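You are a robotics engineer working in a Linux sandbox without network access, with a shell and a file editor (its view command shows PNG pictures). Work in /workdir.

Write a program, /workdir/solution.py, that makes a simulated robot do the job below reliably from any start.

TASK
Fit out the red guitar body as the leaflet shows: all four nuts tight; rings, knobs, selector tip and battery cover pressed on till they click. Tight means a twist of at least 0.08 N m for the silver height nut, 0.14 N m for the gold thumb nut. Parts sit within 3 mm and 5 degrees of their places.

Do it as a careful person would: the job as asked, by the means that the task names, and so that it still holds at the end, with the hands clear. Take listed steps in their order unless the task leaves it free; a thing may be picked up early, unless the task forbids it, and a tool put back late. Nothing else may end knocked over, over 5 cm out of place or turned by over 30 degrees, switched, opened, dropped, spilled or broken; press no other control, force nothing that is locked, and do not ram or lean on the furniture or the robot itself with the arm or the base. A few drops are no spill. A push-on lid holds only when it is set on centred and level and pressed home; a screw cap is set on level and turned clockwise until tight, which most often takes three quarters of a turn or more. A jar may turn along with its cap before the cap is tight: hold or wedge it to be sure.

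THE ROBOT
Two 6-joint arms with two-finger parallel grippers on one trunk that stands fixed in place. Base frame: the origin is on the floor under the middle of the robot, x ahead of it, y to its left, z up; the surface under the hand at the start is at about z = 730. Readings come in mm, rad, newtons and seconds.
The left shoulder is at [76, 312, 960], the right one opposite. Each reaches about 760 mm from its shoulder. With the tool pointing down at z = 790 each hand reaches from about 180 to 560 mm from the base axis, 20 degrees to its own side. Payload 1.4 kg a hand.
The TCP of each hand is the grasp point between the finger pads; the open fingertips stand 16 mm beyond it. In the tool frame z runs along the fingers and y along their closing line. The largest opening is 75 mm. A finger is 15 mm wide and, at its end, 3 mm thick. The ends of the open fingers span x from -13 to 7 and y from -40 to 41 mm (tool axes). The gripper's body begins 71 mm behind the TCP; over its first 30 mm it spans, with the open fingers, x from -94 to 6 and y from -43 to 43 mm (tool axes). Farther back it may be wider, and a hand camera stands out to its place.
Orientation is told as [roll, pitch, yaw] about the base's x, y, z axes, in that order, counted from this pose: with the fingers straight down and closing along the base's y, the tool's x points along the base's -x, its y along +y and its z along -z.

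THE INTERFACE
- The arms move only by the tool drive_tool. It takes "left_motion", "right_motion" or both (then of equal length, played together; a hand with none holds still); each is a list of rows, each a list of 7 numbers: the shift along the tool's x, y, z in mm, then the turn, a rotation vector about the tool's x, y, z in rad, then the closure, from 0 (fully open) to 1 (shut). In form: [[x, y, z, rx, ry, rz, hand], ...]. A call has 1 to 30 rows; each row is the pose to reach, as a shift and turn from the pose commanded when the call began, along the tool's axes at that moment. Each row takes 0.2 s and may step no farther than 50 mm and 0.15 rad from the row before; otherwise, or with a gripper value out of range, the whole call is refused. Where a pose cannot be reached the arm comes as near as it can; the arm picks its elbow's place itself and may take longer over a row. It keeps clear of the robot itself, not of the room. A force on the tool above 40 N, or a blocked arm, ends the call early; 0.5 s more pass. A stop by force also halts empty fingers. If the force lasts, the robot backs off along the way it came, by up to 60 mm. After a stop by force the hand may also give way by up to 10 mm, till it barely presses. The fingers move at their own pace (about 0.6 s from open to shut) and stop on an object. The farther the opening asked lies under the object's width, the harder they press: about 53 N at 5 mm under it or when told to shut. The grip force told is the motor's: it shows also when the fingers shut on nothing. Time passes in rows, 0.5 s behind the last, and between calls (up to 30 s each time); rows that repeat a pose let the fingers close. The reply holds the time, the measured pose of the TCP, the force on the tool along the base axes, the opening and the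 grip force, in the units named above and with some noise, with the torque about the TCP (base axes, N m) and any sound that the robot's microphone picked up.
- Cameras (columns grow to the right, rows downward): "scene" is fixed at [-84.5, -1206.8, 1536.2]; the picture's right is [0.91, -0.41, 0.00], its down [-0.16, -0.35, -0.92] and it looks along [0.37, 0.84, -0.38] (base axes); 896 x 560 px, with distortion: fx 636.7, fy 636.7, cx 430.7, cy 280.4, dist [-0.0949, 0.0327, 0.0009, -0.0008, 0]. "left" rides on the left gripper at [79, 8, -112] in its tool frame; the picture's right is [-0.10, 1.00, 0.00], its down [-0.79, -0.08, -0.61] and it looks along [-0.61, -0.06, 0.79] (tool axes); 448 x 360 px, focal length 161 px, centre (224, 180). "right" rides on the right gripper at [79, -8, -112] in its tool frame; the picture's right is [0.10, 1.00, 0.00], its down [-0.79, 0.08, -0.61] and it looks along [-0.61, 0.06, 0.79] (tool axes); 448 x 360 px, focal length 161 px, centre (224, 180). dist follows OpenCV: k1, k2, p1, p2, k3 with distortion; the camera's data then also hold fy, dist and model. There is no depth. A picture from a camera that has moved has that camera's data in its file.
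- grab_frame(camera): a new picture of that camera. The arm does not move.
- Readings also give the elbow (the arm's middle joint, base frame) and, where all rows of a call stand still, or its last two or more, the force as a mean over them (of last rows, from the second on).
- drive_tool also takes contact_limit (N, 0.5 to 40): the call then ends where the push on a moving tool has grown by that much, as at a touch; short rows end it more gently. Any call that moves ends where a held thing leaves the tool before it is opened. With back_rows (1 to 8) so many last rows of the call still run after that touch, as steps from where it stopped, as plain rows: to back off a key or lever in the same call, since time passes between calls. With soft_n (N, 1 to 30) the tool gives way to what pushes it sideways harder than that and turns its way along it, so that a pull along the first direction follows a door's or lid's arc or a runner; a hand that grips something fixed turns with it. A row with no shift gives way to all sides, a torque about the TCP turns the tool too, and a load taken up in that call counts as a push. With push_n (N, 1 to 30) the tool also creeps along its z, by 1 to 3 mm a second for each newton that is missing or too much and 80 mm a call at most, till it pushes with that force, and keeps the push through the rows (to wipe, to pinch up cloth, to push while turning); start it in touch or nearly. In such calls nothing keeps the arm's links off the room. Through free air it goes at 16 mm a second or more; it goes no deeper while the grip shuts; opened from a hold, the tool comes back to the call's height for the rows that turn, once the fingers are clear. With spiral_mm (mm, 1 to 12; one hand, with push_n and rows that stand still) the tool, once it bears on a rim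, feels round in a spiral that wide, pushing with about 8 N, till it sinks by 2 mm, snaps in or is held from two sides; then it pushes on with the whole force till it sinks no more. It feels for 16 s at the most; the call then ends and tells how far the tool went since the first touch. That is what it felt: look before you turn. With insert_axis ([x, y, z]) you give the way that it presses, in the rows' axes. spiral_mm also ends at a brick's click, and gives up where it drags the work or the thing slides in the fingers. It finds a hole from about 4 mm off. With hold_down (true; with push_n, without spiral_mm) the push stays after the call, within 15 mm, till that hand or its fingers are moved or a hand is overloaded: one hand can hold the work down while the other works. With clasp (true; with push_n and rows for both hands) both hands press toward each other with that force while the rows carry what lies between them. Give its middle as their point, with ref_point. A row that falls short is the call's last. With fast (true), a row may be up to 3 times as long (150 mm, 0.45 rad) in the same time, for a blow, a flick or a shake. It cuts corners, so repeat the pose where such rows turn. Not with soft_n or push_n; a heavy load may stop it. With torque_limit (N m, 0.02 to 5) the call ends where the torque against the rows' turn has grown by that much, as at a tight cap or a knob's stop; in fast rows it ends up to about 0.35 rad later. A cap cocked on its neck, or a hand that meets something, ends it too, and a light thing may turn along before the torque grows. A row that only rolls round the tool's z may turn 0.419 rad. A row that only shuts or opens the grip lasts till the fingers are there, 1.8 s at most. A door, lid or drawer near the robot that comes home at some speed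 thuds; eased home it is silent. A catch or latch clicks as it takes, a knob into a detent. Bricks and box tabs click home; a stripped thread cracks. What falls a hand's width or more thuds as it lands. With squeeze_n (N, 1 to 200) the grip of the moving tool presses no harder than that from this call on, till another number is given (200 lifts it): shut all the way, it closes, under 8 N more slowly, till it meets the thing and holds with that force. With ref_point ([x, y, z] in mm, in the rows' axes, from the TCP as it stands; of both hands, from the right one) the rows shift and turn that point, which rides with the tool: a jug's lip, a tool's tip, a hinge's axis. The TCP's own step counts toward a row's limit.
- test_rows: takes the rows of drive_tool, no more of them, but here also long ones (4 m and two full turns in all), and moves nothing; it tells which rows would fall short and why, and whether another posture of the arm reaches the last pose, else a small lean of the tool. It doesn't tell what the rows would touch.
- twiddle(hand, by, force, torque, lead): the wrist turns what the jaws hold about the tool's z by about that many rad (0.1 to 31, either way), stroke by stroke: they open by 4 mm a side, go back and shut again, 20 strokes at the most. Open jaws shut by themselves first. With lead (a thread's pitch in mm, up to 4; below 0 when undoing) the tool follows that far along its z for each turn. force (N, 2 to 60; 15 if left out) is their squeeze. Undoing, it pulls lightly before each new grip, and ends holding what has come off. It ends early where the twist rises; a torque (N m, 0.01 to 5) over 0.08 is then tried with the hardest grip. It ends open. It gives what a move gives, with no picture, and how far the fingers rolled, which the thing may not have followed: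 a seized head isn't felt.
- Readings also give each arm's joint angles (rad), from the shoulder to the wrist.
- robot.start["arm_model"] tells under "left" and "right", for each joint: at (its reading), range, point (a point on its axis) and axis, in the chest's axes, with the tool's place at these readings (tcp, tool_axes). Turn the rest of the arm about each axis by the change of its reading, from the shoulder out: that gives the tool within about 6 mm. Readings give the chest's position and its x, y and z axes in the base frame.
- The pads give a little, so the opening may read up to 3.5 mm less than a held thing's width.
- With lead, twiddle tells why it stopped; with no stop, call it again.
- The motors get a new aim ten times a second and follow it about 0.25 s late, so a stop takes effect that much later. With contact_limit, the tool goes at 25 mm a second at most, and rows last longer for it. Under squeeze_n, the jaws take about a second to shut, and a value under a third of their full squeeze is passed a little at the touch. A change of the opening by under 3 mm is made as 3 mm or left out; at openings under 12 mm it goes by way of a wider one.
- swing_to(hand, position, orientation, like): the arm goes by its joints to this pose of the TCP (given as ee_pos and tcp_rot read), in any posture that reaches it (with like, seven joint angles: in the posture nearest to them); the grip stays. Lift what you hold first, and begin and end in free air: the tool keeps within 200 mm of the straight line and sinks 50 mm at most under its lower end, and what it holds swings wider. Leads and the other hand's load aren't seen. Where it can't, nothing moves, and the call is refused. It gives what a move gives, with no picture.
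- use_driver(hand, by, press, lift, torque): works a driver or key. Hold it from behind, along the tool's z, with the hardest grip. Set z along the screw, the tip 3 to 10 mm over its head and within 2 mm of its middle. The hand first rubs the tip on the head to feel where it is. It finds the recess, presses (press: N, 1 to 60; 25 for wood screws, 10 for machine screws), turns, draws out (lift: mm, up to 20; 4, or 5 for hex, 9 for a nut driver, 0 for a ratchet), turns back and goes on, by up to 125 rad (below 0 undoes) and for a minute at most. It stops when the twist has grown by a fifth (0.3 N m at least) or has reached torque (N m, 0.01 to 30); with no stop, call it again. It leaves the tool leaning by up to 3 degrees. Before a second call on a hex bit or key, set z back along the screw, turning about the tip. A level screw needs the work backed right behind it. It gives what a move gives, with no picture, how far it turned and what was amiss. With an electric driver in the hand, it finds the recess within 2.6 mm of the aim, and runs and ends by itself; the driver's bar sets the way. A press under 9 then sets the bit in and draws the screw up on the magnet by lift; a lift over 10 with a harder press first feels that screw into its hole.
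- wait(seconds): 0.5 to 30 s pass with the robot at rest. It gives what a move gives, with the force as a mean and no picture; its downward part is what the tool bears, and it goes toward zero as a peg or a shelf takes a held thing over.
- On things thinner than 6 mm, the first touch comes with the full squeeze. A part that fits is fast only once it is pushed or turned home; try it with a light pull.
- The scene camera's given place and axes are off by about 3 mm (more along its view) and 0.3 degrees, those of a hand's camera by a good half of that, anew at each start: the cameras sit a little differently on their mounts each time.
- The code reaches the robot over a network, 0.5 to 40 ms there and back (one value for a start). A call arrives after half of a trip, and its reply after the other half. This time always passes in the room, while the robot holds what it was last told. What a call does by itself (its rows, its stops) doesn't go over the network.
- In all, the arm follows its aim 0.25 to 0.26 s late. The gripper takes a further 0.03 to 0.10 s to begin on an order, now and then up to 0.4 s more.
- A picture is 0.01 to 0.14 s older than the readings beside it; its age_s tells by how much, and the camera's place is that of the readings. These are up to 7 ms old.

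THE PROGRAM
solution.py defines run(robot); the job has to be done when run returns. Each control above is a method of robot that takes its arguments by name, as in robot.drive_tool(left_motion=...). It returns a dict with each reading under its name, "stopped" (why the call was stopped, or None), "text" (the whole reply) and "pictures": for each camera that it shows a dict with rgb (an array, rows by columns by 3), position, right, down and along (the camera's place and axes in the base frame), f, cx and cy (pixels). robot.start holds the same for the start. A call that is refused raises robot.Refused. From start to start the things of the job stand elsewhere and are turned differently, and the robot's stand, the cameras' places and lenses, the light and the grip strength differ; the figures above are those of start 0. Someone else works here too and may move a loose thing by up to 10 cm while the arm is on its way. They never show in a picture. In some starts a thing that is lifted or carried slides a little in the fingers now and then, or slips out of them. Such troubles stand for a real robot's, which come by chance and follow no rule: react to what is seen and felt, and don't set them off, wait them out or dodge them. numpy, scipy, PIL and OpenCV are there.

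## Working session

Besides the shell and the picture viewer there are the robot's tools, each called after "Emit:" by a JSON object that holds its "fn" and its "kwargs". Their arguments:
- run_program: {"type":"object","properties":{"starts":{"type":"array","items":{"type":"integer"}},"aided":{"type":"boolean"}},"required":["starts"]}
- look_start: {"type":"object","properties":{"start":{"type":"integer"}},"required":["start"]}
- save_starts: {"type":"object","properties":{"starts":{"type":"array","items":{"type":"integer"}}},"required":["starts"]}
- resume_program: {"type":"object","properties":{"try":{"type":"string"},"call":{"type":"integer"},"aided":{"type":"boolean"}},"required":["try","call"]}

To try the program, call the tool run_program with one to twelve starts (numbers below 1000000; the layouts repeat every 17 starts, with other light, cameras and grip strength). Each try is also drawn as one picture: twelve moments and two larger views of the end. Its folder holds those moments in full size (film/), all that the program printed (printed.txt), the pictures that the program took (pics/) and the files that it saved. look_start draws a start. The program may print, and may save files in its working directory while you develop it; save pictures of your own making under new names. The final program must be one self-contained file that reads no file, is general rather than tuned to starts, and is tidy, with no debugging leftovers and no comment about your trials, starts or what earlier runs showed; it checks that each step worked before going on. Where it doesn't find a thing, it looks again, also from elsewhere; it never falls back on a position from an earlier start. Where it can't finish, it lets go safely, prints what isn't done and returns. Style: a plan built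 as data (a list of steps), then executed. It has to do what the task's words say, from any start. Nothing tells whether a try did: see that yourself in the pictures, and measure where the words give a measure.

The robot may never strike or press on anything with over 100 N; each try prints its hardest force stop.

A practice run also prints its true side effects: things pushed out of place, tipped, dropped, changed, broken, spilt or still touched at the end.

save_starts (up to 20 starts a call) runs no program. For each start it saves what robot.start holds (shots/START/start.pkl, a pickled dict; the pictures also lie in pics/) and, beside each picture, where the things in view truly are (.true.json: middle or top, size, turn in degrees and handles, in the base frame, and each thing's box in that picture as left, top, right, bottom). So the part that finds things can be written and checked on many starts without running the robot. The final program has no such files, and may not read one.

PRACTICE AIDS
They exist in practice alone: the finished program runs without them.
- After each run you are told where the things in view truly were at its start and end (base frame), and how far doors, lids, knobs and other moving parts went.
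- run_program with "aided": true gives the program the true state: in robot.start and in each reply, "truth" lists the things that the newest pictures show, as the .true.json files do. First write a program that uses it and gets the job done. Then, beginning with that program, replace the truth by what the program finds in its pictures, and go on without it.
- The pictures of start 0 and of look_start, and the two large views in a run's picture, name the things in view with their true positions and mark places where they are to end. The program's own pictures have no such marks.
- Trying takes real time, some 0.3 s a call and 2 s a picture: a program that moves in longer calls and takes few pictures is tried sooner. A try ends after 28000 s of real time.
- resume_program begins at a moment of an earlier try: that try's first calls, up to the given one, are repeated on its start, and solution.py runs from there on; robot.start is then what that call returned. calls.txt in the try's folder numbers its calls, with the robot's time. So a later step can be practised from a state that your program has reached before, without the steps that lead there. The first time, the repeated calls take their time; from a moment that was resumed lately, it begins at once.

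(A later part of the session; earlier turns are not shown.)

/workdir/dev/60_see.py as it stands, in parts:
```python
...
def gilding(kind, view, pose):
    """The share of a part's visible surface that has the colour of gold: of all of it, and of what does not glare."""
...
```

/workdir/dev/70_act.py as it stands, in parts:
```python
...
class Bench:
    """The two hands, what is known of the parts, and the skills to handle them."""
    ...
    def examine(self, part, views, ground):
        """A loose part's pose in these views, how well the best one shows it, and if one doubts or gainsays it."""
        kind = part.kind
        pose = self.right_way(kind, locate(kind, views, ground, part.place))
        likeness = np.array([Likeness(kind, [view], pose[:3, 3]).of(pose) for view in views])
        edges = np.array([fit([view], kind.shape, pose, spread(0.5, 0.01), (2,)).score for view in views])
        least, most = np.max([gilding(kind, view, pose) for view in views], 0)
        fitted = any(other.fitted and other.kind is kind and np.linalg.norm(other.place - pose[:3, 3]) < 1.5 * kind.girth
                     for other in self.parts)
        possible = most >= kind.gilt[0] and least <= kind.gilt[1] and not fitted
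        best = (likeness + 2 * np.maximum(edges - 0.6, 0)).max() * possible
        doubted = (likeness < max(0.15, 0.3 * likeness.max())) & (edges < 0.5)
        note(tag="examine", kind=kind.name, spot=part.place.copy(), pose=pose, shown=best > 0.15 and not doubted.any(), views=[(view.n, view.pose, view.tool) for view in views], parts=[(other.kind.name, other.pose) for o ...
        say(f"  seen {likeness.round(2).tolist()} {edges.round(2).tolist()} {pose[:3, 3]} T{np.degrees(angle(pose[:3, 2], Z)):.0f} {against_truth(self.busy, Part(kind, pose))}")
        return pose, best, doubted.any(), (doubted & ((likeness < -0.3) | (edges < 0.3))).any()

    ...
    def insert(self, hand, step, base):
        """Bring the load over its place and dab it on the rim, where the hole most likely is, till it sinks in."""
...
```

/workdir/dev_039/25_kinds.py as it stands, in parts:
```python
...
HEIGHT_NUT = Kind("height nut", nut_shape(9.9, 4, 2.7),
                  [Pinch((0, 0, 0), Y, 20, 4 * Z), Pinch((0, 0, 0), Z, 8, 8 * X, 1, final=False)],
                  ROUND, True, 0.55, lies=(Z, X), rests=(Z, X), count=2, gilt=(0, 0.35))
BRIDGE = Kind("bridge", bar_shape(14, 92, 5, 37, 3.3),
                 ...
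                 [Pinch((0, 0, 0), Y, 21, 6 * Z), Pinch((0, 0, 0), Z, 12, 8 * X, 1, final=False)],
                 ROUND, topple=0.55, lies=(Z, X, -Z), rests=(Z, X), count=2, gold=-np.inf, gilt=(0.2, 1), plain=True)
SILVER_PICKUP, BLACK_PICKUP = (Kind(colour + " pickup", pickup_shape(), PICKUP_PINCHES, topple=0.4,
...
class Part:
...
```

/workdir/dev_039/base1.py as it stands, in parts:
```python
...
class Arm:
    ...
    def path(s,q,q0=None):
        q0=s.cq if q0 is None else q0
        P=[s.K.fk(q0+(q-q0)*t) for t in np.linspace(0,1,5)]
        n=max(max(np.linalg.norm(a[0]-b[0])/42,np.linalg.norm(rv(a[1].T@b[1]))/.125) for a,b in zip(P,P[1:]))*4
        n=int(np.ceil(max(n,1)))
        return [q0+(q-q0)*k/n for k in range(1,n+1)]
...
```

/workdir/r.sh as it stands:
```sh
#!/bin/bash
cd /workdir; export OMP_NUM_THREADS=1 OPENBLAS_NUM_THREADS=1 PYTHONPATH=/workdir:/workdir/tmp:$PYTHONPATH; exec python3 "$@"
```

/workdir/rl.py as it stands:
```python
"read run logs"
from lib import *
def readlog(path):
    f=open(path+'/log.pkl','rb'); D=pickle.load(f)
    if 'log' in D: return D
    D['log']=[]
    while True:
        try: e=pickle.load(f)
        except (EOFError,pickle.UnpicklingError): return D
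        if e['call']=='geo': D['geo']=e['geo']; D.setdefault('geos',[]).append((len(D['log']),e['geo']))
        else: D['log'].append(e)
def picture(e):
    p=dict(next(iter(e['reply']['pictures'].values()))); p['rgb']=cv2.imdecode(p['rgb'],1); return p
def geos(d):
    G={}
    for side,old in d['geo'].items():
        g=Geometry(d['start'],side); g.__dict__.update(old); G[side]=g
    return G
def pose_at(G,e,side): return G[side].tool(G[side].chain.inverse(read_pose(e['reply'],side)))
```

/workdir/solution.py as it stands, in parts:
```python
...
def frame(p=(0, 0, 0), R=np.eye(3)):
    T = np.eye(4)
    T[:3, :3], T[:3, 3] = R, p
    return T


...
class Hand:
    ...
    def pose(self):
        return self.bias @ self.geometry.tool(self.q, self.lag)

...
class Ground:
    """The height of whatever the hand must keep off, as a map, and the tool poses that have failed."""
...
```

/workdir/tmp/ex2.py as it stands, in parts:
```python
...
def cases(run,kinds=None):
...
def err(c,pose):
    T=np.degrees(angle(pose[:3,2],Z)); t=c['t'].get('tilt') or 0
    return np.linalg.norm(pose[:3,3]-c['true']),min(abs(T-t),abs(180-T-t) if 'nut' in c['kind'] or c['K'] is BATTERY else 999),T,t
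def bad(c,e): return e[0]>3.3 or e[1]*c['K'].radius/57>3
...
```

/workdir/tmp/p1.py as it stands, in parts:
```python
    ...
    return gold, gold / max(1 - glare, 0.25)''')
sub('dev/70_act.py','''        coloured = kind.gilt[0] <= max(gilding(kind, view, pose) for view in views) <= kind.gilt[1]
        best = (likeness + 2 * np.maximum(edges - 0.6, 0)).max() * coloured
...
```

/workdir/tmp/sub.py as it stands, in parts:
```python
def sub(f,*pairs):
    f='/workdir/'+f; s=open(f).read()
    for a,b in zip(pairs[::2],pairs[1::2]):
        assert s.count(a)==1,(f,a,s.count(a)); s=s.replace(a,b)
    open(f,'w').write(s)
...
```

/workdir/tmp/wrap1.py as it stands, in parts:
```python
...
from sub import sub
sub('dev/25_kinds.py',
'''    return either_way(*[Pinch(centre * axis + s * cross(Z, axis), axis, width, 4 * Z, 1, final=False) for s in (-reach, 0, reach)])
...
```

```bash
cd /workdir; ls data | grep ex2; cat > tmp/u3.py <<'EOF'
import sys; sys.path.insert(0,'/workdir/tmp')
from ex2 import *
T=[];F=[];H=[]
for run in ('034','035','036','037'):
    if not os.path.exists(f'/workdir/data/ex2_{run}.pkl'): continue
    for c in cases(run,('thumb nut','height nut')):
        g=np.max([gilding(c['K'],v,c['pose']) for v in c['vs']],0)
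        ok=c['true'] is not None and np.linalg.norm(c['true']-c['pose'][:3,3])<6
        (H if c['K'] is HEIGHT_NUT else T if ok else F).append((*g.round(2),c['run'][4:],c['pose'][:3,3].round()))
print(len(T),[t[:2] for t in sorted(T,key=lambda t:t[1])[:12]]); print(len(F),F[:20]); print(len(H),[t[:2] for t in sorted(H,key=lambda t:-t[1])[:12]])
EOF
time ./r.sh tmp/u3.py 2>&1 | sed 's/np.float64//g; s/array//g' | cut -c1-1500
```

```text
ex2_030.pkl
ex2_031.pkl
ex2_032.pkl
ex2_035.pkl
ex2_036.pkl
ex2_037.pkl
ex2_flat.pkl
ex2_lean.pkl
ex2_tip.pkl
204 [((0.27), (0.31)), ((0.24), (0.31)), ((0.3), (0.32)), ((0.31), (0.33)), ((0.15), (0.35)), ((0.35), (0.37)), ((0.31), (0.38)), ((0.3), (0.38)), ((0.21), (0.42)), ((0.21), (0.44)), ((0.41), (0.45)), ((0.39), (0.46))]
0 []
191 [((0.24), (0.24)), ((0.23), (0.23)), ((0.22), (0.22)), ((0.13), (0.13)), ((0.12), (0.12)), ((0.12), (0.12)), ((0.08), (0.08)), ((0.08), (0.08)), ((0.06), (0.06)), ((0.06), (0.06)), ((0.06), (0.06)), ((0.05), (0.05))]
real	0m3.509s
user	0m3.008s
sys	0m0.484s
```

```bash
cd /workdir; cat > tmp/p2.py <<'EOF'
import sys; sys.path.insert(0,'/workdir/tmp')
from sub import *
sub('dev/25_kinds.py','gilt=(0.2, 1)','gilt=(0.1, 1)','gilt=(0, 0.35)','gilt=(0, 0.45)')
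sub('dev/70_act.py','''        fitted = any(other.fitted and other.kind is kind and np.linalg.norm(other.place - pose[:3, 3]) < 1.5 * kind.girth
                     for other in self.parts)
        possible = most >= kind.gilt[0] and least <= kind.gilt[1] and not fitted
''','''        twins = [other.place - pose[:3, 3] for other in self.parts if other.fitted and other.kind is kind]
        twin = any(np.linalg.norm(way[:2]) < 1.5 * kind.girth for way in twins)
        possible = most >= kind.gilt[0] and least <= kind.gilt[1] and not twin
''')
EOF
python3 tmp/p2.py; cat > tmp/u4.py <<'EOF'
import sys; sys.path.insert(0,'/workdir/tmp')
from ex2 import *
import lib
lib.against_truth=lambda *a:''
b=Bench.__new__(Bench); b.bare=Ground([]); b.set_down=[]; b.busy=None
kind=sys.argv[1]; t0=time.time(); n=0
for run in ('037','036'):
    for i,c in enumerate(cases(run,(kind,))):
        if c['true'] is None or time.time()-t0>45 or (c['t'].get('tilt') or 0)<20 and i%5: continue
        b.parts=c['others']; part=Part(c['K'],frame(c['spot'])); pose,best,d,g=b.examine(part,c['vs'],Ground(c['others'])); n+=1
        e=err(c,pose)
        if bad(c,e) or best<0.15 or g: print(c['run'],c['true'].round(),np.round(e,1),round(best,2),d,g,'before',np.round(err(c,c['pose']),1),c['shown'])
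print(kind,n)
EOF
./r.sh tmp/u4.py "thumb nut" > tmp/o1 2>&1 & ./r.sh tmp/u4.py knob > tmp/o2 2>&1; wait; tail -8 tmp/o1 tmp/o2 | cut -c1-200; python3 final.py solution.py; md5sum solution.py
```

```text
2625 lines; long 0 max 120 bytes 234515
9cc36d2fb70f58081a8b4c85d151b881  solution.py
tail: option used in invalid context -- 8
```

```bash
cd /workdir; cat tmp/o1 tmp/o2 | cut -c1-200 | head -30
```

```text
037_start235 [-347. -196.  -38.] [ 4.  0. 90. 90.] 0.64 False False before [ 4.  0. 90. 90.] True
037_start235 [-347. -196.  -38.] [ 4.  0. 90. 90.] 0.66 False False before [ 3.9  0.  90.  90. ] True
037_start235 [-195. -130.  -26.] [ 4.1  0.  90.  90. ] 0.47 False False before [ 4.2  0.  90.  90. ] True
037_start235 [-195. -130.  -26.] [ 4.  0. 90. 90.] 0.46 False False before [ 4.  0. 90. 90.] True
thumb nut 42
037_start229 [241. 164. -40.] [3.5 0.  0.  0. ] 1.23 False False before [3.1 0.  0.  0. ] True
knob 31
```

Emit:
{"fn": "run_program", "kwargs": {"starts": [1012,1013,1014,1015,1016,1017,1018,1019,1020,1021,1022,1023], "aided": false}}

```text
start 1012: the program ran to its end; ended at 3217 s after 1437 calls; force stops 0; side effects: none; picture: runs/041_start1012/film.png
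truly, at the start (base frame, mm): black guitar pickup middle [436.0, 425.0, 755.0], turned -90.0 degrees; silver guitar pickup middle [439.0, 356.0, 755.0], turned -123.0 degrees; silver guitar bridge middle [505.0, 451.0, 747.0], turned -16.0 degrees; gold tailpiece middle [295.0, 455.0, 748.0], turned 21.0 degrees; silver control plate middle [615.0, -261.0, 754.0], turned 120.0 degrees; pickup selector middle [579.0, -341.0, 763.0], turned 171.0 degrees; blue preamp battery middle [455.0, -304.0, 750.0], turned 83.0 degrees; cream pickup ring middle [629.0, 475.0, 742.0], turned -103.0 degrees; cream pickup ring middle [604.0, 371.0, 747.0], turned -128.0 degrees; silver height nut middle [282.0, 169.0, 746.0], turned -36.0 degrees; gold thumb nut middle [263.0, 77.0, 740.0], turned -82.0 degrees; silver height nut middle [435.0, 273.0, 746.0], turned -15.0 degrees; black control knob middle [337.0, -161.0, 750.0], turned 9.0 degrees; black control knob middle [492.0, -206.0, 750.0], turned 88.0 degrees; orange selector tip middle [455.0, -225.0, 748.0], turned 124.0 degrees; black battery cover middle [405.0, -381.0, 748.0], turned 8.0 degrees
truly, at the end (base frame, mm): silver guitar pickup middle [466.0, 73.0, 777.0], turned -90.0 degrees; silver guitar bridge middle [467.0, 124.0, 793.0], turned -90.0 degrees; gold tailpiece middle [467.0, 172.0, 787.0], turned 90.0 degrees; silver control plate middle [383.0, 141.0, 780.0], turned -90.0 degrees; pickup selector middle [386.0, -21.0, 783.0], turned -138.0 degrees; cream pickup ring middle [466.0, 73.0, 782.0], turned -90.0 degrees; silver height nut middle [504.0, 123.0, 784.0], turned -175.0 degrees; gold thumb nut middle [426.0, 171.0, 800.0], turned 5.0 degrees; silver height nut middle [430.0, 124.0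, 784.0], turned -45.0 degrees; gold thumb nut middle [508.0, 170.0, 800.0], turned 60.0 degrees; black control knob middle [383.0, 169.0, 793.0], turned 35.0 degrees; black control knob middle [383.0, 113.0, 793.0], turned 120.0 degrees; black battery cover middle [555.0, 132.0, 783.0], turned 90.0 degrees
The guitar is fitted out.

start 1013: the program ran to its end; ended at 3790 s after 1658 calls; force stops 0; side effects: none; picture: runs/041_start1013/film.png
truly, at the start (base frame, mm): black guitar pickup middle [559.0, 250.0, 755.0], turned -2.0 degrees; silver guitar pickup middle [522.0, 180.0, 755.0], turned 87.0 degrees; silver guitar bridge middle [658.0, 129.0, 747.0], turned 89.0 degrees; gold tailpiece middle [389.0, 155.0, 748.0], turned -25.0 degrees; silver control plate middle [543.0, -543.0, 754.0], turned -148.0 degrees; pickup selector middle [444.0, -473.0, 763.0], turned -42.0 degrees; blue preamp battery middle [390.0, -342.0, 750.0], turned -14.0 degrees; cream pickup ring middle [700.0, 330.0, 742.0], turned -11.0 degrees; cream pickup ring middle [649.0, 195.0, 746.0], turned -90.0 degrees; silver height nut middle [563.0, 111.0, 746.0], turned -86.0 degrees; gold thumb nut middle [383.0, 274.0, 748.0], turned -19.0 degrees; silver height nut middle [436.0, 322.0, 740.0], turned -11.0 degrees; gold thumb nut middle [407.0, 65.0, 748.0], turned -10.0 degrees; black control knob middle [705.0, -367.0, 750.0], turned -32.0 degrees; black control knob middle [567.0, -423.0, 750.0], turned 134.0 degrees; orange selector tip middle [402.0, -236.0, 748.0], turned 68.0 degrees
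truly, at the end (base frame, mm): black guitar pickup middle [565.0, -158.0, 777.0], turned -92.0 degrees; silver guitar pickup middle [568.0, -81.0, 777.0], turned 88.0 degrees; silver guitar bridge middle [570.0, -29.0, 793.0], turned 88.0 degrees; gold tailpiece middle [571.0, 17.0, 787.0], turned -93.0 degrees; silver control plate middle [487.0, -14.0, 780.0], turned -92.0 degrees; pickup selector middle [486.0, -173.0, 783.0], turned -12.0 degrees; blue preamp battery middle [657.0, -25.0, 764.0], turned -93.0 degrees; cream pickup ring middle [568.0, -81.0, 782.0], turned -93.0 degrees; cream pickup ring middle [566.0, -157.0, 782.0], turned -92.0 degrees; silver height nut middle [533.0, -29.0, 784.0], turned -107.0 degrees; gold thumb nut middle [531.0, 18.0, 800.0], turned 67.0 degrees; gold thumb nut middle [613.0, 16.0, 800.0], turned -29.0 degrees; black control knob middle [486.0, -41.0, 793.0], turned -159.0 degrees; black control knob middle [488.0, 14.0, 793.0], turned -173.0 degrees; orange selector tip middle [486.0, -173.0, 801.0], turned -37.0 degrees; black battery cover middle [658.0, -24.0, 783.0], turned 87.0 degrees
The guitar is fitted out.

start 1014: the program ran to its end; ended at 4402 s after 1922 calls; force stops 0; side effects: none; picture: runs/041_start1014/film.png
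truly, at the start (base frame, mm): black guitar pickup middle [458.0, 269.0, 755.0], turned 174.0 degrees; silver guitar pickup middle [370.0, 135.0, 752.0], turned 17.0 degrees; silver guitar bridge middle [676.0, 155.0, 747.0], turned 69.0 degrees; gold tailpiece middle [530.0, 240.0, 748.0], turned 167.0 degrees; silver control plate middle [638.0, -480.0, 758.0], turned -21.0 degrees; pickup selector middle [400.0, -130.0, 763.0], turned 88.0 degrees; blue preamp battery middle [375.0, -276.0, 748.0], turned -150.0 degrees; cream pickup ring middle [440.0, 377.0, 743.0], turned 54.0 degrees; cream pickup ring middle [674.0, 231.0, 746.0], turned -80.0 degrees; gold thumb nut middle [363.0, -41.0, 736.0], turned -118.0 degrees; silver height nut middle [394.0, 287.0, 746.0], turned -134.0 degrees; gold thumb nut middle [361.0, 58.0, 736.0], turned 95.0 degrees; black control knob middle [404.0, -62.0, 750.0], turned -98.0 degrees; black control knob middle [406.0, -358.0, 750.0], turned 82.0 degrees; orange selector tip middle [560.0, -319.0, 748.0], turned 75.0 degrees; black battery cover middle [476.0, -476.0, 751.0], turned -82.0 degrees
truly, at the end (base frame, mm): black guitar pickup middle [565.0, -105.0, 777.0], turned 90.0 degrees; silver guitar pickup middle [564.0, -29.0, 777.0], turned 91.0 degrees; silver guitar bridge middle [564.0, 23.0, 793.0], turned 91.0 degrees; gold tailpiece middle [564.0, 69.0, 787.0], turned 90.0 degrees; silver control plate middle [481.0, 36.0, 780.0], turned -90.0 degrees; pickup selector middle [487.0, -124.0, 783.0], turned 165.0 degrees; blue preamp battery middle [653.0, 32.0, 764.0], turned -89.0 degrees; cream pickup ring middle [566.0, -105.0, 782.0], turned -90.0 degrees; cream pickup ring middle [565.0, -29.0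, 782.0], turned -88.0 degrees; gold thumb nut middle [523.0, 69.0, 800.0], turned -116.0 degrees; silver height nut middle [602.0, 22.0, 784.0], turned -148.0 degrees; gold thumb nut middle [605.0, 69.0, 800.0], turned 48.0 degrees; black control knob middle [480.0, 64.0, 793.0], turned 130.0 degrees; black battery cover middle [653.0, 32.0, 783.0], turned 91.0 degrees
The guitar is fitted out.

start 1015: the program ran to its end; ended at 2941 s after 1335 calls; force stops 0; side effects: none; picture: runs/041_start1015/film.png
truly, at the start (base frame, mm): black guitar pickup middle [288.0, 274.0, 755.0], turned -114.0 degrees; silver guitar pickup middle [455.0, 396.0, 755.0], turned -5.0 degrees; silver guitar bridge middle [565.0, 223.0, 747.0], turned -102.0 degrees; gold tailpiece middle [436.0, 222.0, 748.0], turned -90.0 degrees; silver control plate middle [437.0, -341.0, 758.0], turned 99.0 degrees; pickup selector middle [263.0, 16.0, 751.0], turned -22.0 degrees; blue preamp battery middle [288.0, -114.0, 750.0], turned 21.0 degrees; cream pickup ring middle [592.0, 433.0, 741.0], turned 89.0 degrees; cream pickup ring middle [573.0, 286.0, 746.0], turned 93.0 degrees; silver height nut middle [401.0, 388.0, 746.0], turned -109.0 degrees; gold thumb nut middle [330.0, 367.0, 748.0], turned -114.0 degrees; silver height nut middle [296.0, 433.0, 734.0], turned -65.0 degrees; gold thumb nut middle [475.0, 316.0, 748.0], turned -63.0 degrees; black control knob middle [297.0, -396.0, 750.0], turned -10.0 degrees; black control knob middle [576.0, -395.0, 750.0], turned 77.0 degrees; orange selector tip middle [382.0, -231.0, 748.0], turned -114.0 degrees
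truly, at the end (base frame, mm): black guitar pickup middle [465.0, -53.0, 777.0], turned 90.0 degrees; silver guitar pickup middle [465.0, 24.0, 777.0], turned -90.0 degrees; silver guitar bridge middle [465.0, 74.0, 793.0], turned -89.0 degrees; gold tailpiece middle [464.0, 122.0, 787.0], turned -90.0 degrees; silver control plate middle [381.0, 87.0, 780.0], turned -90.0 degrees; cream pickup ring middle [465.0, 23.0, 782.0], turned 90.0 degrees; cream pickup ring middle [465.0, -53.0, 782.0], turned 90.0 degrees; silver height nut middle [428.0, 74.0, 784.0], turned 48.0 degrees; gold thumb nut middle [506.0, 121.0, 800.0], turned -11.0 degrees; silver height nut middle [502.0, 74.0, 784.0], turned 52.0 degrees; gold thumb nut middle [424.0, 121.0, 800.0], turned 39.0 degrees; black control knob middle [381.0, 115.0, 793.0], turned -67.0 degrees; black control knob middle [381.0, 59.0, 793.0], turned -88.0 degrees; black battery cover middle [553.0, 84.0, 783.0], turned 90.0 degrees
The guitar is fitted out.

start 1016: the program ran to its end; ended at 2893 s after 1315 calls; force stops 0; side effects: none; picture: runs/041_start1016/film.png
truly, at the start (base frame, mm): black guitar pickup middle [407.0, 455.0, 755.0], turned -27.0 degrees; silver guitar pickup middle [336.0, 297.0, 755.0], turned -154.0 degrees; silver guitar bridge middle [549.0, 270.0, 747.0], turned -90.0 degrees; gold tailpiece middle [477.0, 319.0, 748.0], turned 2.0 degrees; silver control plate middle [548.0, -211.0, 758.0], turned 33.0 degrees; pickup selector middle [282.0, -68.0, 763.0], turned 88.0 degrees; blue preamp battery middle [500.0, -332.0, 750.0], turned 135.0 degrees; cream pickup ring middle [584.0, 449.0, 746.0], turned -72.0 degrees; cream pickup ring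 middle [558.0, 325.0, 746.0], turned -91.0 degrees; silver height nut middle [295.0, 385.0, 746.0], turned -59.0 degrees; gold thumb nut middle [292.0, 18.0, 748.0], turned -121.0 degrees; silver height nut middle [265.0, 176.0, 734.0], turned -67.0 degrees; gold thumb nut middle [276.0, 484.0, 736.0], turned -163.0 degrees; black control knob middle [283.0, -227.0, 750.0], turned -116.0 degrees; black control knob middle [340.0, -202.0, 750.0], turned -42.0 degrees; black battery cover middle [421.0, -356.0, 751.0], turned -100.0 degrees
truly, at the end (base frame, mm): black guitar pickup middle [466.0, -3.0, 777.0], turned -90.0 degrees; silver guitar pickup middle [466.0, 73.0, 777.0], turned -91.0 degrees; silver guitar bridge middle [468.0, 123.0, 793.0], turned -90.0 degrees; gold tailpiece middle [469.0, 171.0, 787.0], turned 89.0 degrees; silver control plate middle [384.0, 140.0, 780.0], turned -91.0 degrees; pickup selector middle [387.0, -21.0, 783.0], turned 90.0 degrees; cream pickup ring middle [467.0, 73.0, 782.0], turned -92.0 degrees; cream pickup ring middle [466.0, -3.0, 782.0], turned -90.0 degrees; silver height nut middle [505.0, 123.0, 784.0], turned -107.0 degrees; gold thumb nut middle [509.0, 170.0, 800.0], turned 50.0 degrees; silver height nut middle [431.0, 124.0, 784.0], turned -179.0 degrees; gold thumb nut middle [427.0, 171.0, 800.0], turned 92.0 degrees; black control knob middle [383.0, 112.0, 793.0], turned -82.0 degrees; black control knob middle [384.0, 168.0, 793.0], turned 4.0 degrees; orange selector tip middle [387.0, -21.0, 801.0], turned -66.0 degrees; black battery cover middle [556.0, 131.0, 783.0], turned 88.0 degrees
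The guitar is fitted out.

start 1017: the program ran to its end; ended at 3772 s after 1604 calls; force stops 0; side effects: none; picture: runs/041_start1017/film.png
truly, at the start (base frame, mm): black guitar pickup middle [396.0, 324.0, 755.0], turned 105.0 degrees; silver guitar pickup middle [490.0, 232.0, 755.0], turned -47.0 degrees; silver guitar bridge middle [287.0, 203.0, 747.0], turned -173.0 degrees; gold tailpiece middle [445.0, 148.0, 748.0], turned 85.0 degrees; silver control plate middle [374.0, -318.0, 758.0], turned -28.0 degrees; pickup selector middle [285.0, -347.0, 763.0], turned 62.0 degrees; blue preamp battery middle [620.0, -443.0, 744.0], turned -89.0 degrees; cream pickup ring middle [496.0, 319.0, 746.0], turned 89.0 degrees; cream pickup ring middle [608.0, 315.0, 746.0], turned 127.0 degrees; silver height nut middle [290.0, 331.0, 746.0], turned 71.0 degrees; gold thumb nut middle [573.0, 161.0, 748.0], turned 176.0 degrees; silver height nut middle [629.0, 208.0, 738.0], turned 29.0 degrees; gold thumb nut middle [270.0, 290.0, 740.0], turned -93.0 degrees; black control knob middle [606.0, -327.0, 750.0], turned 9.0 degrees; black control knob middle [476.0, -273.0, 750.0], turned -167.0 degrees; orange selector tip middle [425.0, -444.0, 748.0], turned -117.0 degrees
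truly, at the end (base frame, mm): black guitar pickup middle [466.0, -105.0, 777.0], turned 88.0 degrees; silver guitar pickup middle [467.0, -29.0, 777.0], turned -91.0 degrees; silver guitar bridge middle [468.0, 21.0, 793.0], turned -90.0 degrees; gold tailpiece middle [468.0, 70.0, 787.0], turned 89.0 degrees; silver control plate middle [383.0, 35.0, 780.0], turned -91.0 degrees; pickup selector middle [387.0, -123.0, 783.0], turned -46.0 degrees; blue preamp battery middle [556.0, 29.0, 764.0], turned -91.0 degrees; cream pickup ring middle [466.0, -105.0, 782.0], turned 88.0 degrees; cream pickup ring middle [467.0, -29.0, 782.0], turned 89.0 degrees; silver height nut middle [504.0, 22.0, 784.0], turned -118.0 degrees; gold thumb nut middle [509.0, 69.0, 800.0], turned -24.0 degrees; silver height nut middle [430.0, 22.0, 784.0], turned 176.0 degrees; gold thumb nut middle [427.0, 69.0, 800.0], turned -77.0 degrees; black control knob middle [384.0, 63.0, 793.0], turned 71.0 degrees; black control knob middle [383.0, 7.0, 793.0], turned 27.0 degrees; orange selector tip middle [387.0, -123.0, 801.0], turned 1.0 degrees
The guitar is fitted out.

start 1018: the program ran to its end; ended at 3091 s after 1392 calls; force stops 0; side effects: none; picture: runs/041_start1018/film.png
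truly, at the start (base frame, mm): black guitar pickup middle [413.0, 433.0, 749.0], turned 88.0 degrees; silver guitar pickup middle [511.0, 363.0, 755.0], turned -161.0 degrees; silver guitar bridge middle [559.0, 268.0, 747.0], turned -109.0 degrees; gold tailpiece middle [486.0, 222.0, 748.0], turned -90.0 degrees; silver control plate middle [593.0, -334.0, 758.0], turned 159.0 degrees; pickup selector middle [382.0, -360.0, 763.0], turned 2.0 degrees; blue preamp battery middle [398.0, -233.0, 750.0], turned -2.0 degrees; cream pickup ring middle [656.0, 381.0, 744.0], turned -179.0 degrees; cream pickup ring middle [422.0, 336.0, 746.0], turned 6.0 degrees; silver height nut middle [354.0, 248.0, 746.0], turned 131.0 degrees; gold thumb nut middle [353.0, 330.0, 748.0], turned 56.0 degrees; silver height nut middle [394.0, 254.0, 746.0], turned 175.0 degrees; gold thumb nut middle [352.0, 401.0, 748.0], turned 110.0 degrees; black control knob middle [340.0, -97.0, 750.0], turned -42.0 degrees; black control knob middle [467.0, -299.0, 750.0], turned 119.0 degrees; orange selector tip middle [432.0, -339.0, 748.0], turned 100.0 degrees
truly, at the end (base frame, mm): black guitar pickup middle [515.0, -52.0, 777.0], turned -90.0 degrees; silver guitar pickup middle [515.0, 24.0, 777.0], turned -91.0 degrees; silver guitar bridge middle [517.0, 74.0, 793.0], turned -91.0 degrees; gold tailpiece middle [518.0, 123.0, 787.0], turned -91.0 degrees; silver control plate middle [433.0, 89.0, 780.0], turned -91.0 degrees; blue preamp battery middle [604.0, 83.0, 764.0], turned -91.0 degrees; cream pickup ring middle [516.0, 24.0, 782.0], turned 90.0 degrees; cream pickup ring middle [515.0, -52.0, 782.0], turned 90.0 degrees; silver height nut middle [554.0, 74.0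, 784.0], turned 118.0 degrees; gold thumb nut middle [558.0, 121.0, 800.0], turned 56.0 degrees; black control knob middle [433.0, 117.0, 793.0], turned -113.0 degrees; black battery cover middle [605.0, 83.0, 783.0], turned 90.0 degrees
The guitar is fitted out.

start 1019: the program ran to its end; ended at 3227 s after 1480 calls; force stops 0; side effects: none; picture: runs/041_start1019/film.png
truly, at the start (base frame, mm): black guitar pickup middle [414.0, 262.0, 755.0], turned -58.0 degrees; silver guitar pickup middle [436.0, 195.0, 755.0], turned -90.0 degrees; silver guitar bridge middle [549.0, 120.0, 747.0], turned -90.0 degrees; gold tailpiece middle [436.0, 122.0, 748.0], turned -90.0 degrees; silver control plate middle [506.0, -478.0, 758.0], turned -61.0 degrees; pickup selector middle [411.0, -570.0, 746.0], turned -59.0 degrees; blue preamp battery middle [525.0, -355.0, 750.0], turned 22.0 degrees; cream pickup ring middle [605.0, 330.0, 742.0], turned 78.0 degrees; cream pickup ring middle [598.0, 200.0, 746.0], turned -24.0 degrees; silver height nut middle [280.0, 334.0, 734.0], turned 75.0 degrees; gold thumb nut middle [346.0, 218.0, 748.0], turned -21.0 degrees; silver height nut middle [286.0, 115.0, 746.0], turned -169.0 degrees; gold thumb nut middle [284.0, -79.0, 748.0], turned 118.0 degrees; black control knob middle [425.0, -315.0, 750.0], turned -141.0 degrees; black control knob middle [269.0, -418.0, 738.0], turned 18.0 degrees; orange selector tip middle [469.0, -547.0, 736.0], turned -68.0 degrees
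truly, at the end (base frame, mm): black guitar pickup middle [465.0, -155.0, 777.0], turned 90.0 degrees; silver guitar pickup middle [466.0, -80.0, 777.0], turned -90.0 degrees; silver guitar bridge middle [467.0, -28.0, 793.0], turned -90.0 degrees; gold tailpiece middle [467.0, 19.0, 787.0], turned -91.0 degrees; silver control plate middle [382.0, -14.0, 780.0], turned -90.0 degrees; pickup selector middle [386.0, -172.0, 783.0], turned 47.0 degrees; blue preamp battery middle [553.0, -20.0, 764.0], turned -90.0 degrees; cream pickup ring middle [466.0, -79.0, 782.0], turned 90.0 degrees; cream pickup ring middle [465.0, -155.0, 782.0], turned -90.0 degrees; gold thumb nut middle [507.0, 19.0, 800.0], turned -57.0 degrees; silver height nut middle [429.0, -28.0, 784.0], turned 177.0 degrees; gold thumb nut middle [425.0, 19.0, 800.0], turned 51.0 degrees; black control knob middle [382.0, -42.0, 793.0], turned -91.0 degrees; black control knob middle [382.0, 14.0, 793.0], turned 168.0 degrees; orange selector tip middle [386.0, -172.0, 801.0], turned -151.0 degrees; black battery cover middle [554.0, -19.0, 783.0], turned 90.0 degrees
The guitar is fitted out.

start 1020: the program ran to its end; ended at 2879 s after 1324 calls; force stops 0; side effects: none; picture: runs/041_start1020/film.png
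truly, at the start (base frame, mm): black guitar pickup middle [332.0, 353.0, 755.0], turned -177.0 degrees; silver guitar pickup middle [409.0, 438.0, 743.0], turned 92.0 degrees; silver guitar bridge middle [599.0, 220.0, 747.0], turned -90.0 degrees; gold tailpiece middle [346.0, -18.0, 748.0], turned -7.0 degrees; silver control plate middle [375.0, -382.0, 758.0], turned 134.0 degrees; pickup selector middle [353.0, -203.0, 763.0], turned -30.0 degrees; blue preamp battery middle [486.0, -418.0, 750.0], turned -76.0 degrees; cream pickup ring middle [628.0, 413.0, 746.0], turned 149.0 degrees; cream pickup ring middle [658.0, 287.0, 747.0], turned 76.0 degrees; silver height nut middle [518.0, 433.0, 734.0], turned 175.0 degrees; gold thumb nut middle [522.0, 346.0, 748.0], turned -32.0 degrees; silver height nut middle [387.0, 263.0, 746.0], turned -177.0 degrees; gold thumb nut middle [351.0, 221.0, 748.0], turned 82.0 degrees; black control knob middle [541.0, -206.0, 750.0], turned 105.0 degrees; black control knob middle [637.0, -293.0, 750.0], turned -141.0 degrees; orange selector tip middle [439.0, -293.0, 748.0], turned 162.0 degrees
truly, at the end (base frame, mm): black guitar pickup middle [517.0, -57.0, 777.0], turned 89.0 degrees; silver guitar pickup middle [518.0, 19.0, 777.0], turned 88.0 degrees; silver guitar bridge middle [520.0, 69.0, 793.0], turned -92.0 degrees; gold tailpiece middle [521.0, 117.0, 787.0], turned 88.0 degrees; silver control plate middle [436.0, 84.0, 780.0], turned -91.0 degrees; blue preamp battery middle [608.0, 77.0, 764.0], turned -91.0 degrees; cream pickup ring middle [518.0, 19.0, 782.0], turned 88.0 degrees; cream pickup ring middle [516.0, -57.0, 782.0], turned 90.0 degrees; gold thumb nut middle [561.0, 116.0,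 800.0], turned -82.0 degrees; silver height nut middle [556.0, 69.0, 784.0], turned 178.0 degrees; gold thumb nut middle [480.0, 118.0, 800.0], turned 24.0 degrees; black control knob middle [436.0, 112.0, 793.0], turned 140.0 degrees; black control knob middle [435.0, 56.0, 793.0], turned -105.0 degrees; black battery cover middle [608.0, 77.0, 783.0], turned 88.0 degrees
The guitar is fitted out.

start 1021: the program ran to its end; ended at 3441 s after 1532 calls; force stops 0; side effects: none; picture: runs/041_start1021/film.png
truly, at the start (base frame, mm): black guitar pickup middle [387.0, 88.0, 755.0], turned -69.0 degrees; silver guitar pickup middle [536.0, 245.0, 755.0], turned -90.0 degrees; silver guitar bridge middle [472.0, 364.0, 747.0], turned -13.0 degrees; gold tailpiece middle [467.0, 236.0, 748.0], turned -173.0 degrees; silver control plate middle [650.0, -394.0, 758.0], turned 47.0 degrees; pickup selector middle [724.0, -306.0, 751.0], turned 132.0 degrees; blue preamp battery middle [564.0, -319.0, 750.0], turned -15.0 degrees; cream pickup ring middle [715.0, 362.0, 743.0], turned 112.0 degrees; cream pickup ring middle [649.0, 245.0, 746.0], turned -90.0 degrees; silver height nut middle [619.0, 326.0, 746.0], turned 2.0 degrees; gold thumb nut middle [371.0, 172.0, 741.0], turned -163.0 degrees; silver height nut middle [371.0, 250.0, 734.0], turned -74.0 degrees; black control knob middle [396.0, -443.0, 750.0], turned 161.0 degrees; black control knob middle [400.0, -129.0, 750.0], turned 28.0 degrees; orange selector tip middle [349.0, -351.0, 736.0], turned 113.0 degrees; black battery cover middle [512.0, -446.0, 751.0], turned 126.0 degrees
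truly, at the end (base frame, mm): black guitar pickup middle [565.0, -105.0, 777.0], turned -88.0 degrees; silver guitar pickup middle [564.0, -29.0, 777.0], turned -90.0 degrees; silver guitar bridge middle [563.0, 23.0, 793.0], turned -89.0 degrees; gold tailpiece middle [563.0, 69.0, 787.0], turned -90.0 degrees; silver control plate middle [480.0, 33.0, 780.0], turned -89.0 degrees; pickup selector middle [487.0, -125.0, 783.0], turned 159.0 degrees; blue preamp battery middle [651.0, 33.0, 764.0], turned -89.0 degrees; cream pickup ring middle [565.0, -29.0, 782.0], turned 90.0 degrees; cream pickup ring middle [566.0, -105.0, 782.0], turned -88.0 degrees; silver height nut middle [601.0, 23.0, 784.0], turned -20.0 degrees; gold thumb nut middle [522.0, 68.0, 800.0], turned 111.0 degrees; silver height nut middle [527.0, 21.0, 784.0], turned 18.0 degrees; gold thumb nut middle [604.0, 70.0, 800.0], turned -159.0 degrees; orange selector tip middle [487.0, -125.0, 801.0], turned -163.0 degrees; black battery cover middle [652.0, 32.0, 783.0], turned 91.0 degrees
The guitar is fitted out.

start 1022: the program ran to its end; ended at 3348 s after 1531 calls; force stops 0; side effects: none; picture: runs/041_start1022/film.png
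truly, at the start (base frame, mm): black guitar pickup middle [544.0, 452.0, 755.0], turned 59.0 degrees; silver guitar pickup middle [455.0, 427.0, 755.0], turned -26.0 degrees; silver guitar bridge middle [677.0, 251.0, 747.0], turned -69.0 degrees; gold tailpiece middle [536.0, 272.0, 748.0], turned -90.0 degrees; silver control plate middle [713.0, -279.0, 755.0], turned -177.0 degrees; pickup selector middle [516.0, -334.0, 763.0], turned 160.0 degrees; blue preamp battery middle [371.0, -173.0, 746.0], turned -112.0 degrees; cream pickup ring middle [644.0, 447.0, 746.0], turned -153.0 degrees; cream pickup ring middle [604.0, 339.0, 746.0], turned -103.0 degrees; silver height nut middle [359.0, 433.0, 734.0], turned 29.0 degrees; gold thumb nut middle [368.0, 176.0, 740.0], turned 86.0 degrees; silver height nut middle [453.0, 307.0, 746.0], turned -113.0 degrees; gold thumb nut middle [366.0, 339.0, 740.0], turned -86.0 degrees; black control knob middle [402.0, 113.0, 750.0], turned 131.0 degrees; black control knob middle [547.0, -238.0, 750.0], turned -28.0 degrees; orange selector tip middle [430.0, -206.0, 748.0], turned 58.0 degrees
truly, at the end (base frame, mm): black guitar pickup middle [566.0, -7.0, 777.0], turned 88.0 degrees; silver guitar pickup middle [569.0, 69.0, 777.0], turned -92.0 degrees; silver guitar bridge middle [571.0, 119.0, 793.0], turned -91.0 degrees; gold tailpiece middle [570.0, 168.0, 787.0], turned -92.0 degrees; silver control plate middle [486.0, 136.0, 780.0], turned -91.0 degrees; pickup selector middle [487.0, -24.0, 783.0], turned 168.0 degrees; cream pickup ring middle [569.0, 69.0, 782.0], turned -92.0 degrees; cream pickup ring middle [567.0, -7.0, 782.0], turned -92.0 degrees; silver height nut middle [607.0, 119.0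, 784.0], turned 3.0 degrees; gold thumb nut middle [530.0, 168.0, 800.0], turned -49.0 degrees; silver height nut middle [533.0, 121.0, 784.0], turned 81.0 degrees; gold thumb nut middle [612.0, 166.0, 800.0], turned 11.0 degrees; black control knob middle [487.0, 164.0, 793.0], turned 127.0 degrees; black control knob middle [486.0, 108.0, 793.0], turned -95.0 degrees; orange selector tip middle [487.0, -24.0, 801.0], turned -54.0 degrees; black battery cover middle [658.0, 126.0, 783.0], turned 88.0 degrees
The guitar is fitted out.

start 1023: the program ran to its end; ended at 3325 s after 1486 calls; force stops 0; side effects: none; picture: runs/041_start1023/film.png
truly, at the start (base frame, mm): black guitar pickup middle [508.0, 421.0, 754.0], turned 25.0 degrees; silver guitar pickup middle [495.0, 287.0, 755.0], turned 169.0 degrees; silver guitar bridge middle [599.0, 220.0, 747.0], turned -90.0 degrees; gold tailpiece middle [332.0, 183.0, 748.0], turned -161.0 degrees; silver control plate middle [680.0, -289.0, 754.0], turned -25.0 degrees; pickup selector middle [554.0, -284.0, 763.0], turned 1.0 degrees; blue preamp battery middle [617.0, -225.0, 750.0], turned -49.0 degrees; cream pickup ring middle [668.0, 384.0, 745.0], turned -115.0 degrees; cream pickup ring middle [599.0, 295.0, 746.0], turned -90.0 degrees; silver height nut middle [383.0, 403.0, 746.0], turned -70.0 degrees; gold thumb nut middle [314.0, 267.0, 740.0], turned -84.0 degrees; silver height nut middle [368.0, 296.0, 746.0], turned 31.0 degrees; gold thumb nut middle [435.0, 240.0, 748.0], turned 96.0 degrees; black control knob middle [499.0, -212.0, 750.0], turned -70.0 degrees; black control knob middle [339.0, -291.0, 750.0], turned -179.0 degrees; orange selector tip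 middle [604.0, -388.0, 748.0], turned -28.0 degrees
truly, at the end (base frame, mm): black guitar pickup middle [515.0, -56.0, 777.0], turned 90.0 degrees; silver guitar pickup middle [516.0, 20.0, 777.0], turned 88.0 degrees; silver guitar bridge middle [517.0, 71.0, 793.0], turned -90.0 degrees; gold tailpiece middle [517.0, 119.0, 787.0], turned -91.0 degrees; silver control plate middle [433.0, 85.0, 780.0], turned -91.0 degrees; pickup selector middle [437.0, -74.0, 783.0], turned 29.0 degrees; blue preamp battery middle [604.0, 80.0, 764.0], turned -90.0 degrees; cream pickup ring middle [517.0, 20.0, 782.0], turned -92.0 degrees; cream pickup ring middle [516.0, -56.0, 782.0], turned -90.0 degrees; silver height nut middle [554.0, 71.0, 784.0], turned 16.0 degrees; gold thumb nut middle [477.0, 119.0, 800.0], turned 178.0 degrees; gold thumb nut middle [559.0, 118.0, 800.0], turned -89.0 degrees; black control knob middle [434.0, 113.0, 793.0], turned 98.0 degrees; black control knob middle [433.0, 57.0, 793.0], turned -149.0 degrees; orange selector tip middle [437.0, -74.0, 801.0], turned 96.0 degrees; black battery cover middle [605.0, 79.0, 783.0], turned -90.0 degrees
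The guitar is fitted out.
```

```bash
cd /workdir; md5sum solution.py runs/041_start1012/solution.py; ls runs/041_start1012 runs/041_start1012/film; python3 -c "
import cv2,glob
print(cv2.imread('runs/041_start1012/film.png').shape,[cv2.imread(f).shape for f in sorted(glob.glob('runs/041_start1012/film/*.png'))[-2:]])"; for s in $(seq 1012 1023); do echo $s $(cat runs/041_start$s/printed.txt | head -3); done
```

```text
9cc36d2fb70f58081a8b4c85d151b881  solution.py
9cc36d2fb70f58081a8b4c85d151b881  runs/041_start1012/solution.py
runs/041_start1012:
calls.txt
film
film.png
pics
printed.txt
solution.py

runs/041_start1012/film:
00_0s.png
01_75s.png
02_136s.png
03_288s.png
04_459s.png
05_827s.png
06_1021s.png
07_1401s.png
08_1732s.png
09_2373s.png
10_2781s.png
11_3217s.png
(1000, 1280, 3) [(400, 640, 3), (400, 640, 3)]
1012 The guitar is fitted out.
1013 The guitar is fitted out.
1014 The guitar is fitted out.
1015 The guitar is fitted out.
1016 The guitar is fitted out.
1017 The guitar is fitted out.
1018 The guitar is fitted out.
1019 The guitar is fitted out.
1020 The guitar is fitted out.
1021 The guitar is fitted out.
1022 The guitar is fitted out.
1023 The guitar is fitted out.
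```

View /workdir/runs/041_start1018/film.png

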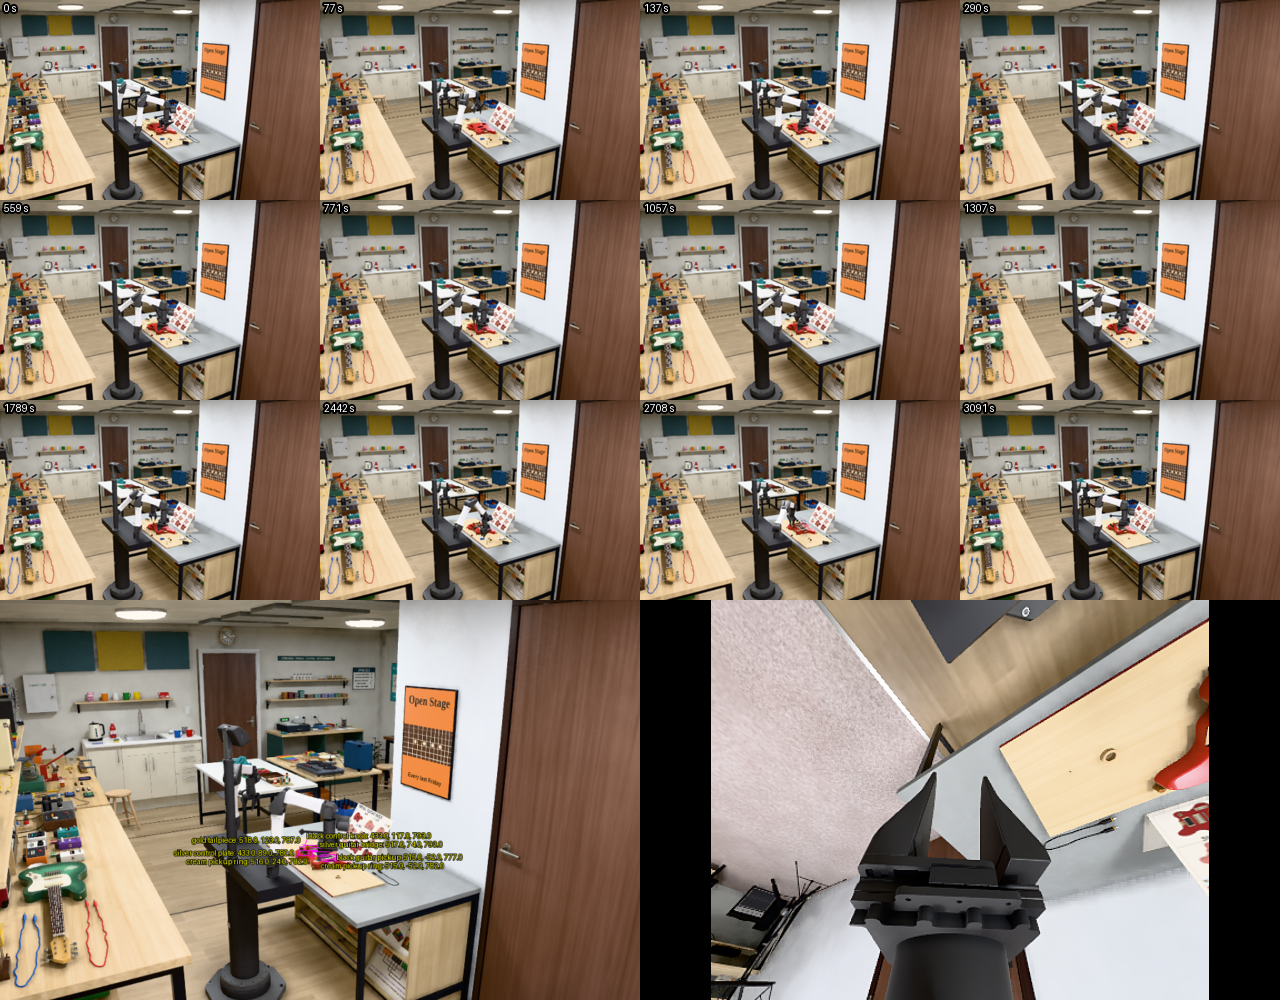

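```bash
cd /workdir; cat > tmp/last.py <<'EOF'
import glob,cv2,os,json,numpy as np
# for each run: the late picture that best shows the selector's place, cut out, and the last picture
SEL={1012:(386,-21),1013:(486,-173),1014:(487,-124),1015:(387,-72),1016:(387,-21),1017:(387,-123),1018:(436,-70),1019:(386,-172),1020:(437,-74),1021:(487,-125),1022:(487,-24),1023:(437,-74)}
rows=[]
for s in (1012,1014,1015,1018,1020,1021):
    fs=sorted((int(os.path.basename(f).split('_')[0]),f) for f in glob.glob(f'runs/041_start{s}/pics/*.png'))
    row=[]
    for n,f in (fs[-5],fs[-4],fs[-3],fs[-1]):
        im=cv2.imread(f); cv2.putText(im,f'{s} {n}',(3,16),0,0.6,(0,255,255),2); row.append(im[:300])
    rows.append(np.hstack(row))
cv2.imwrite('tmp/m.png',np.vstack(rows[:3])); cv2.imwrite('tmp/n.png',np.vstack(rows[3:]))
EOF
python3 tmp/last.py
```

```text
(no output)
```

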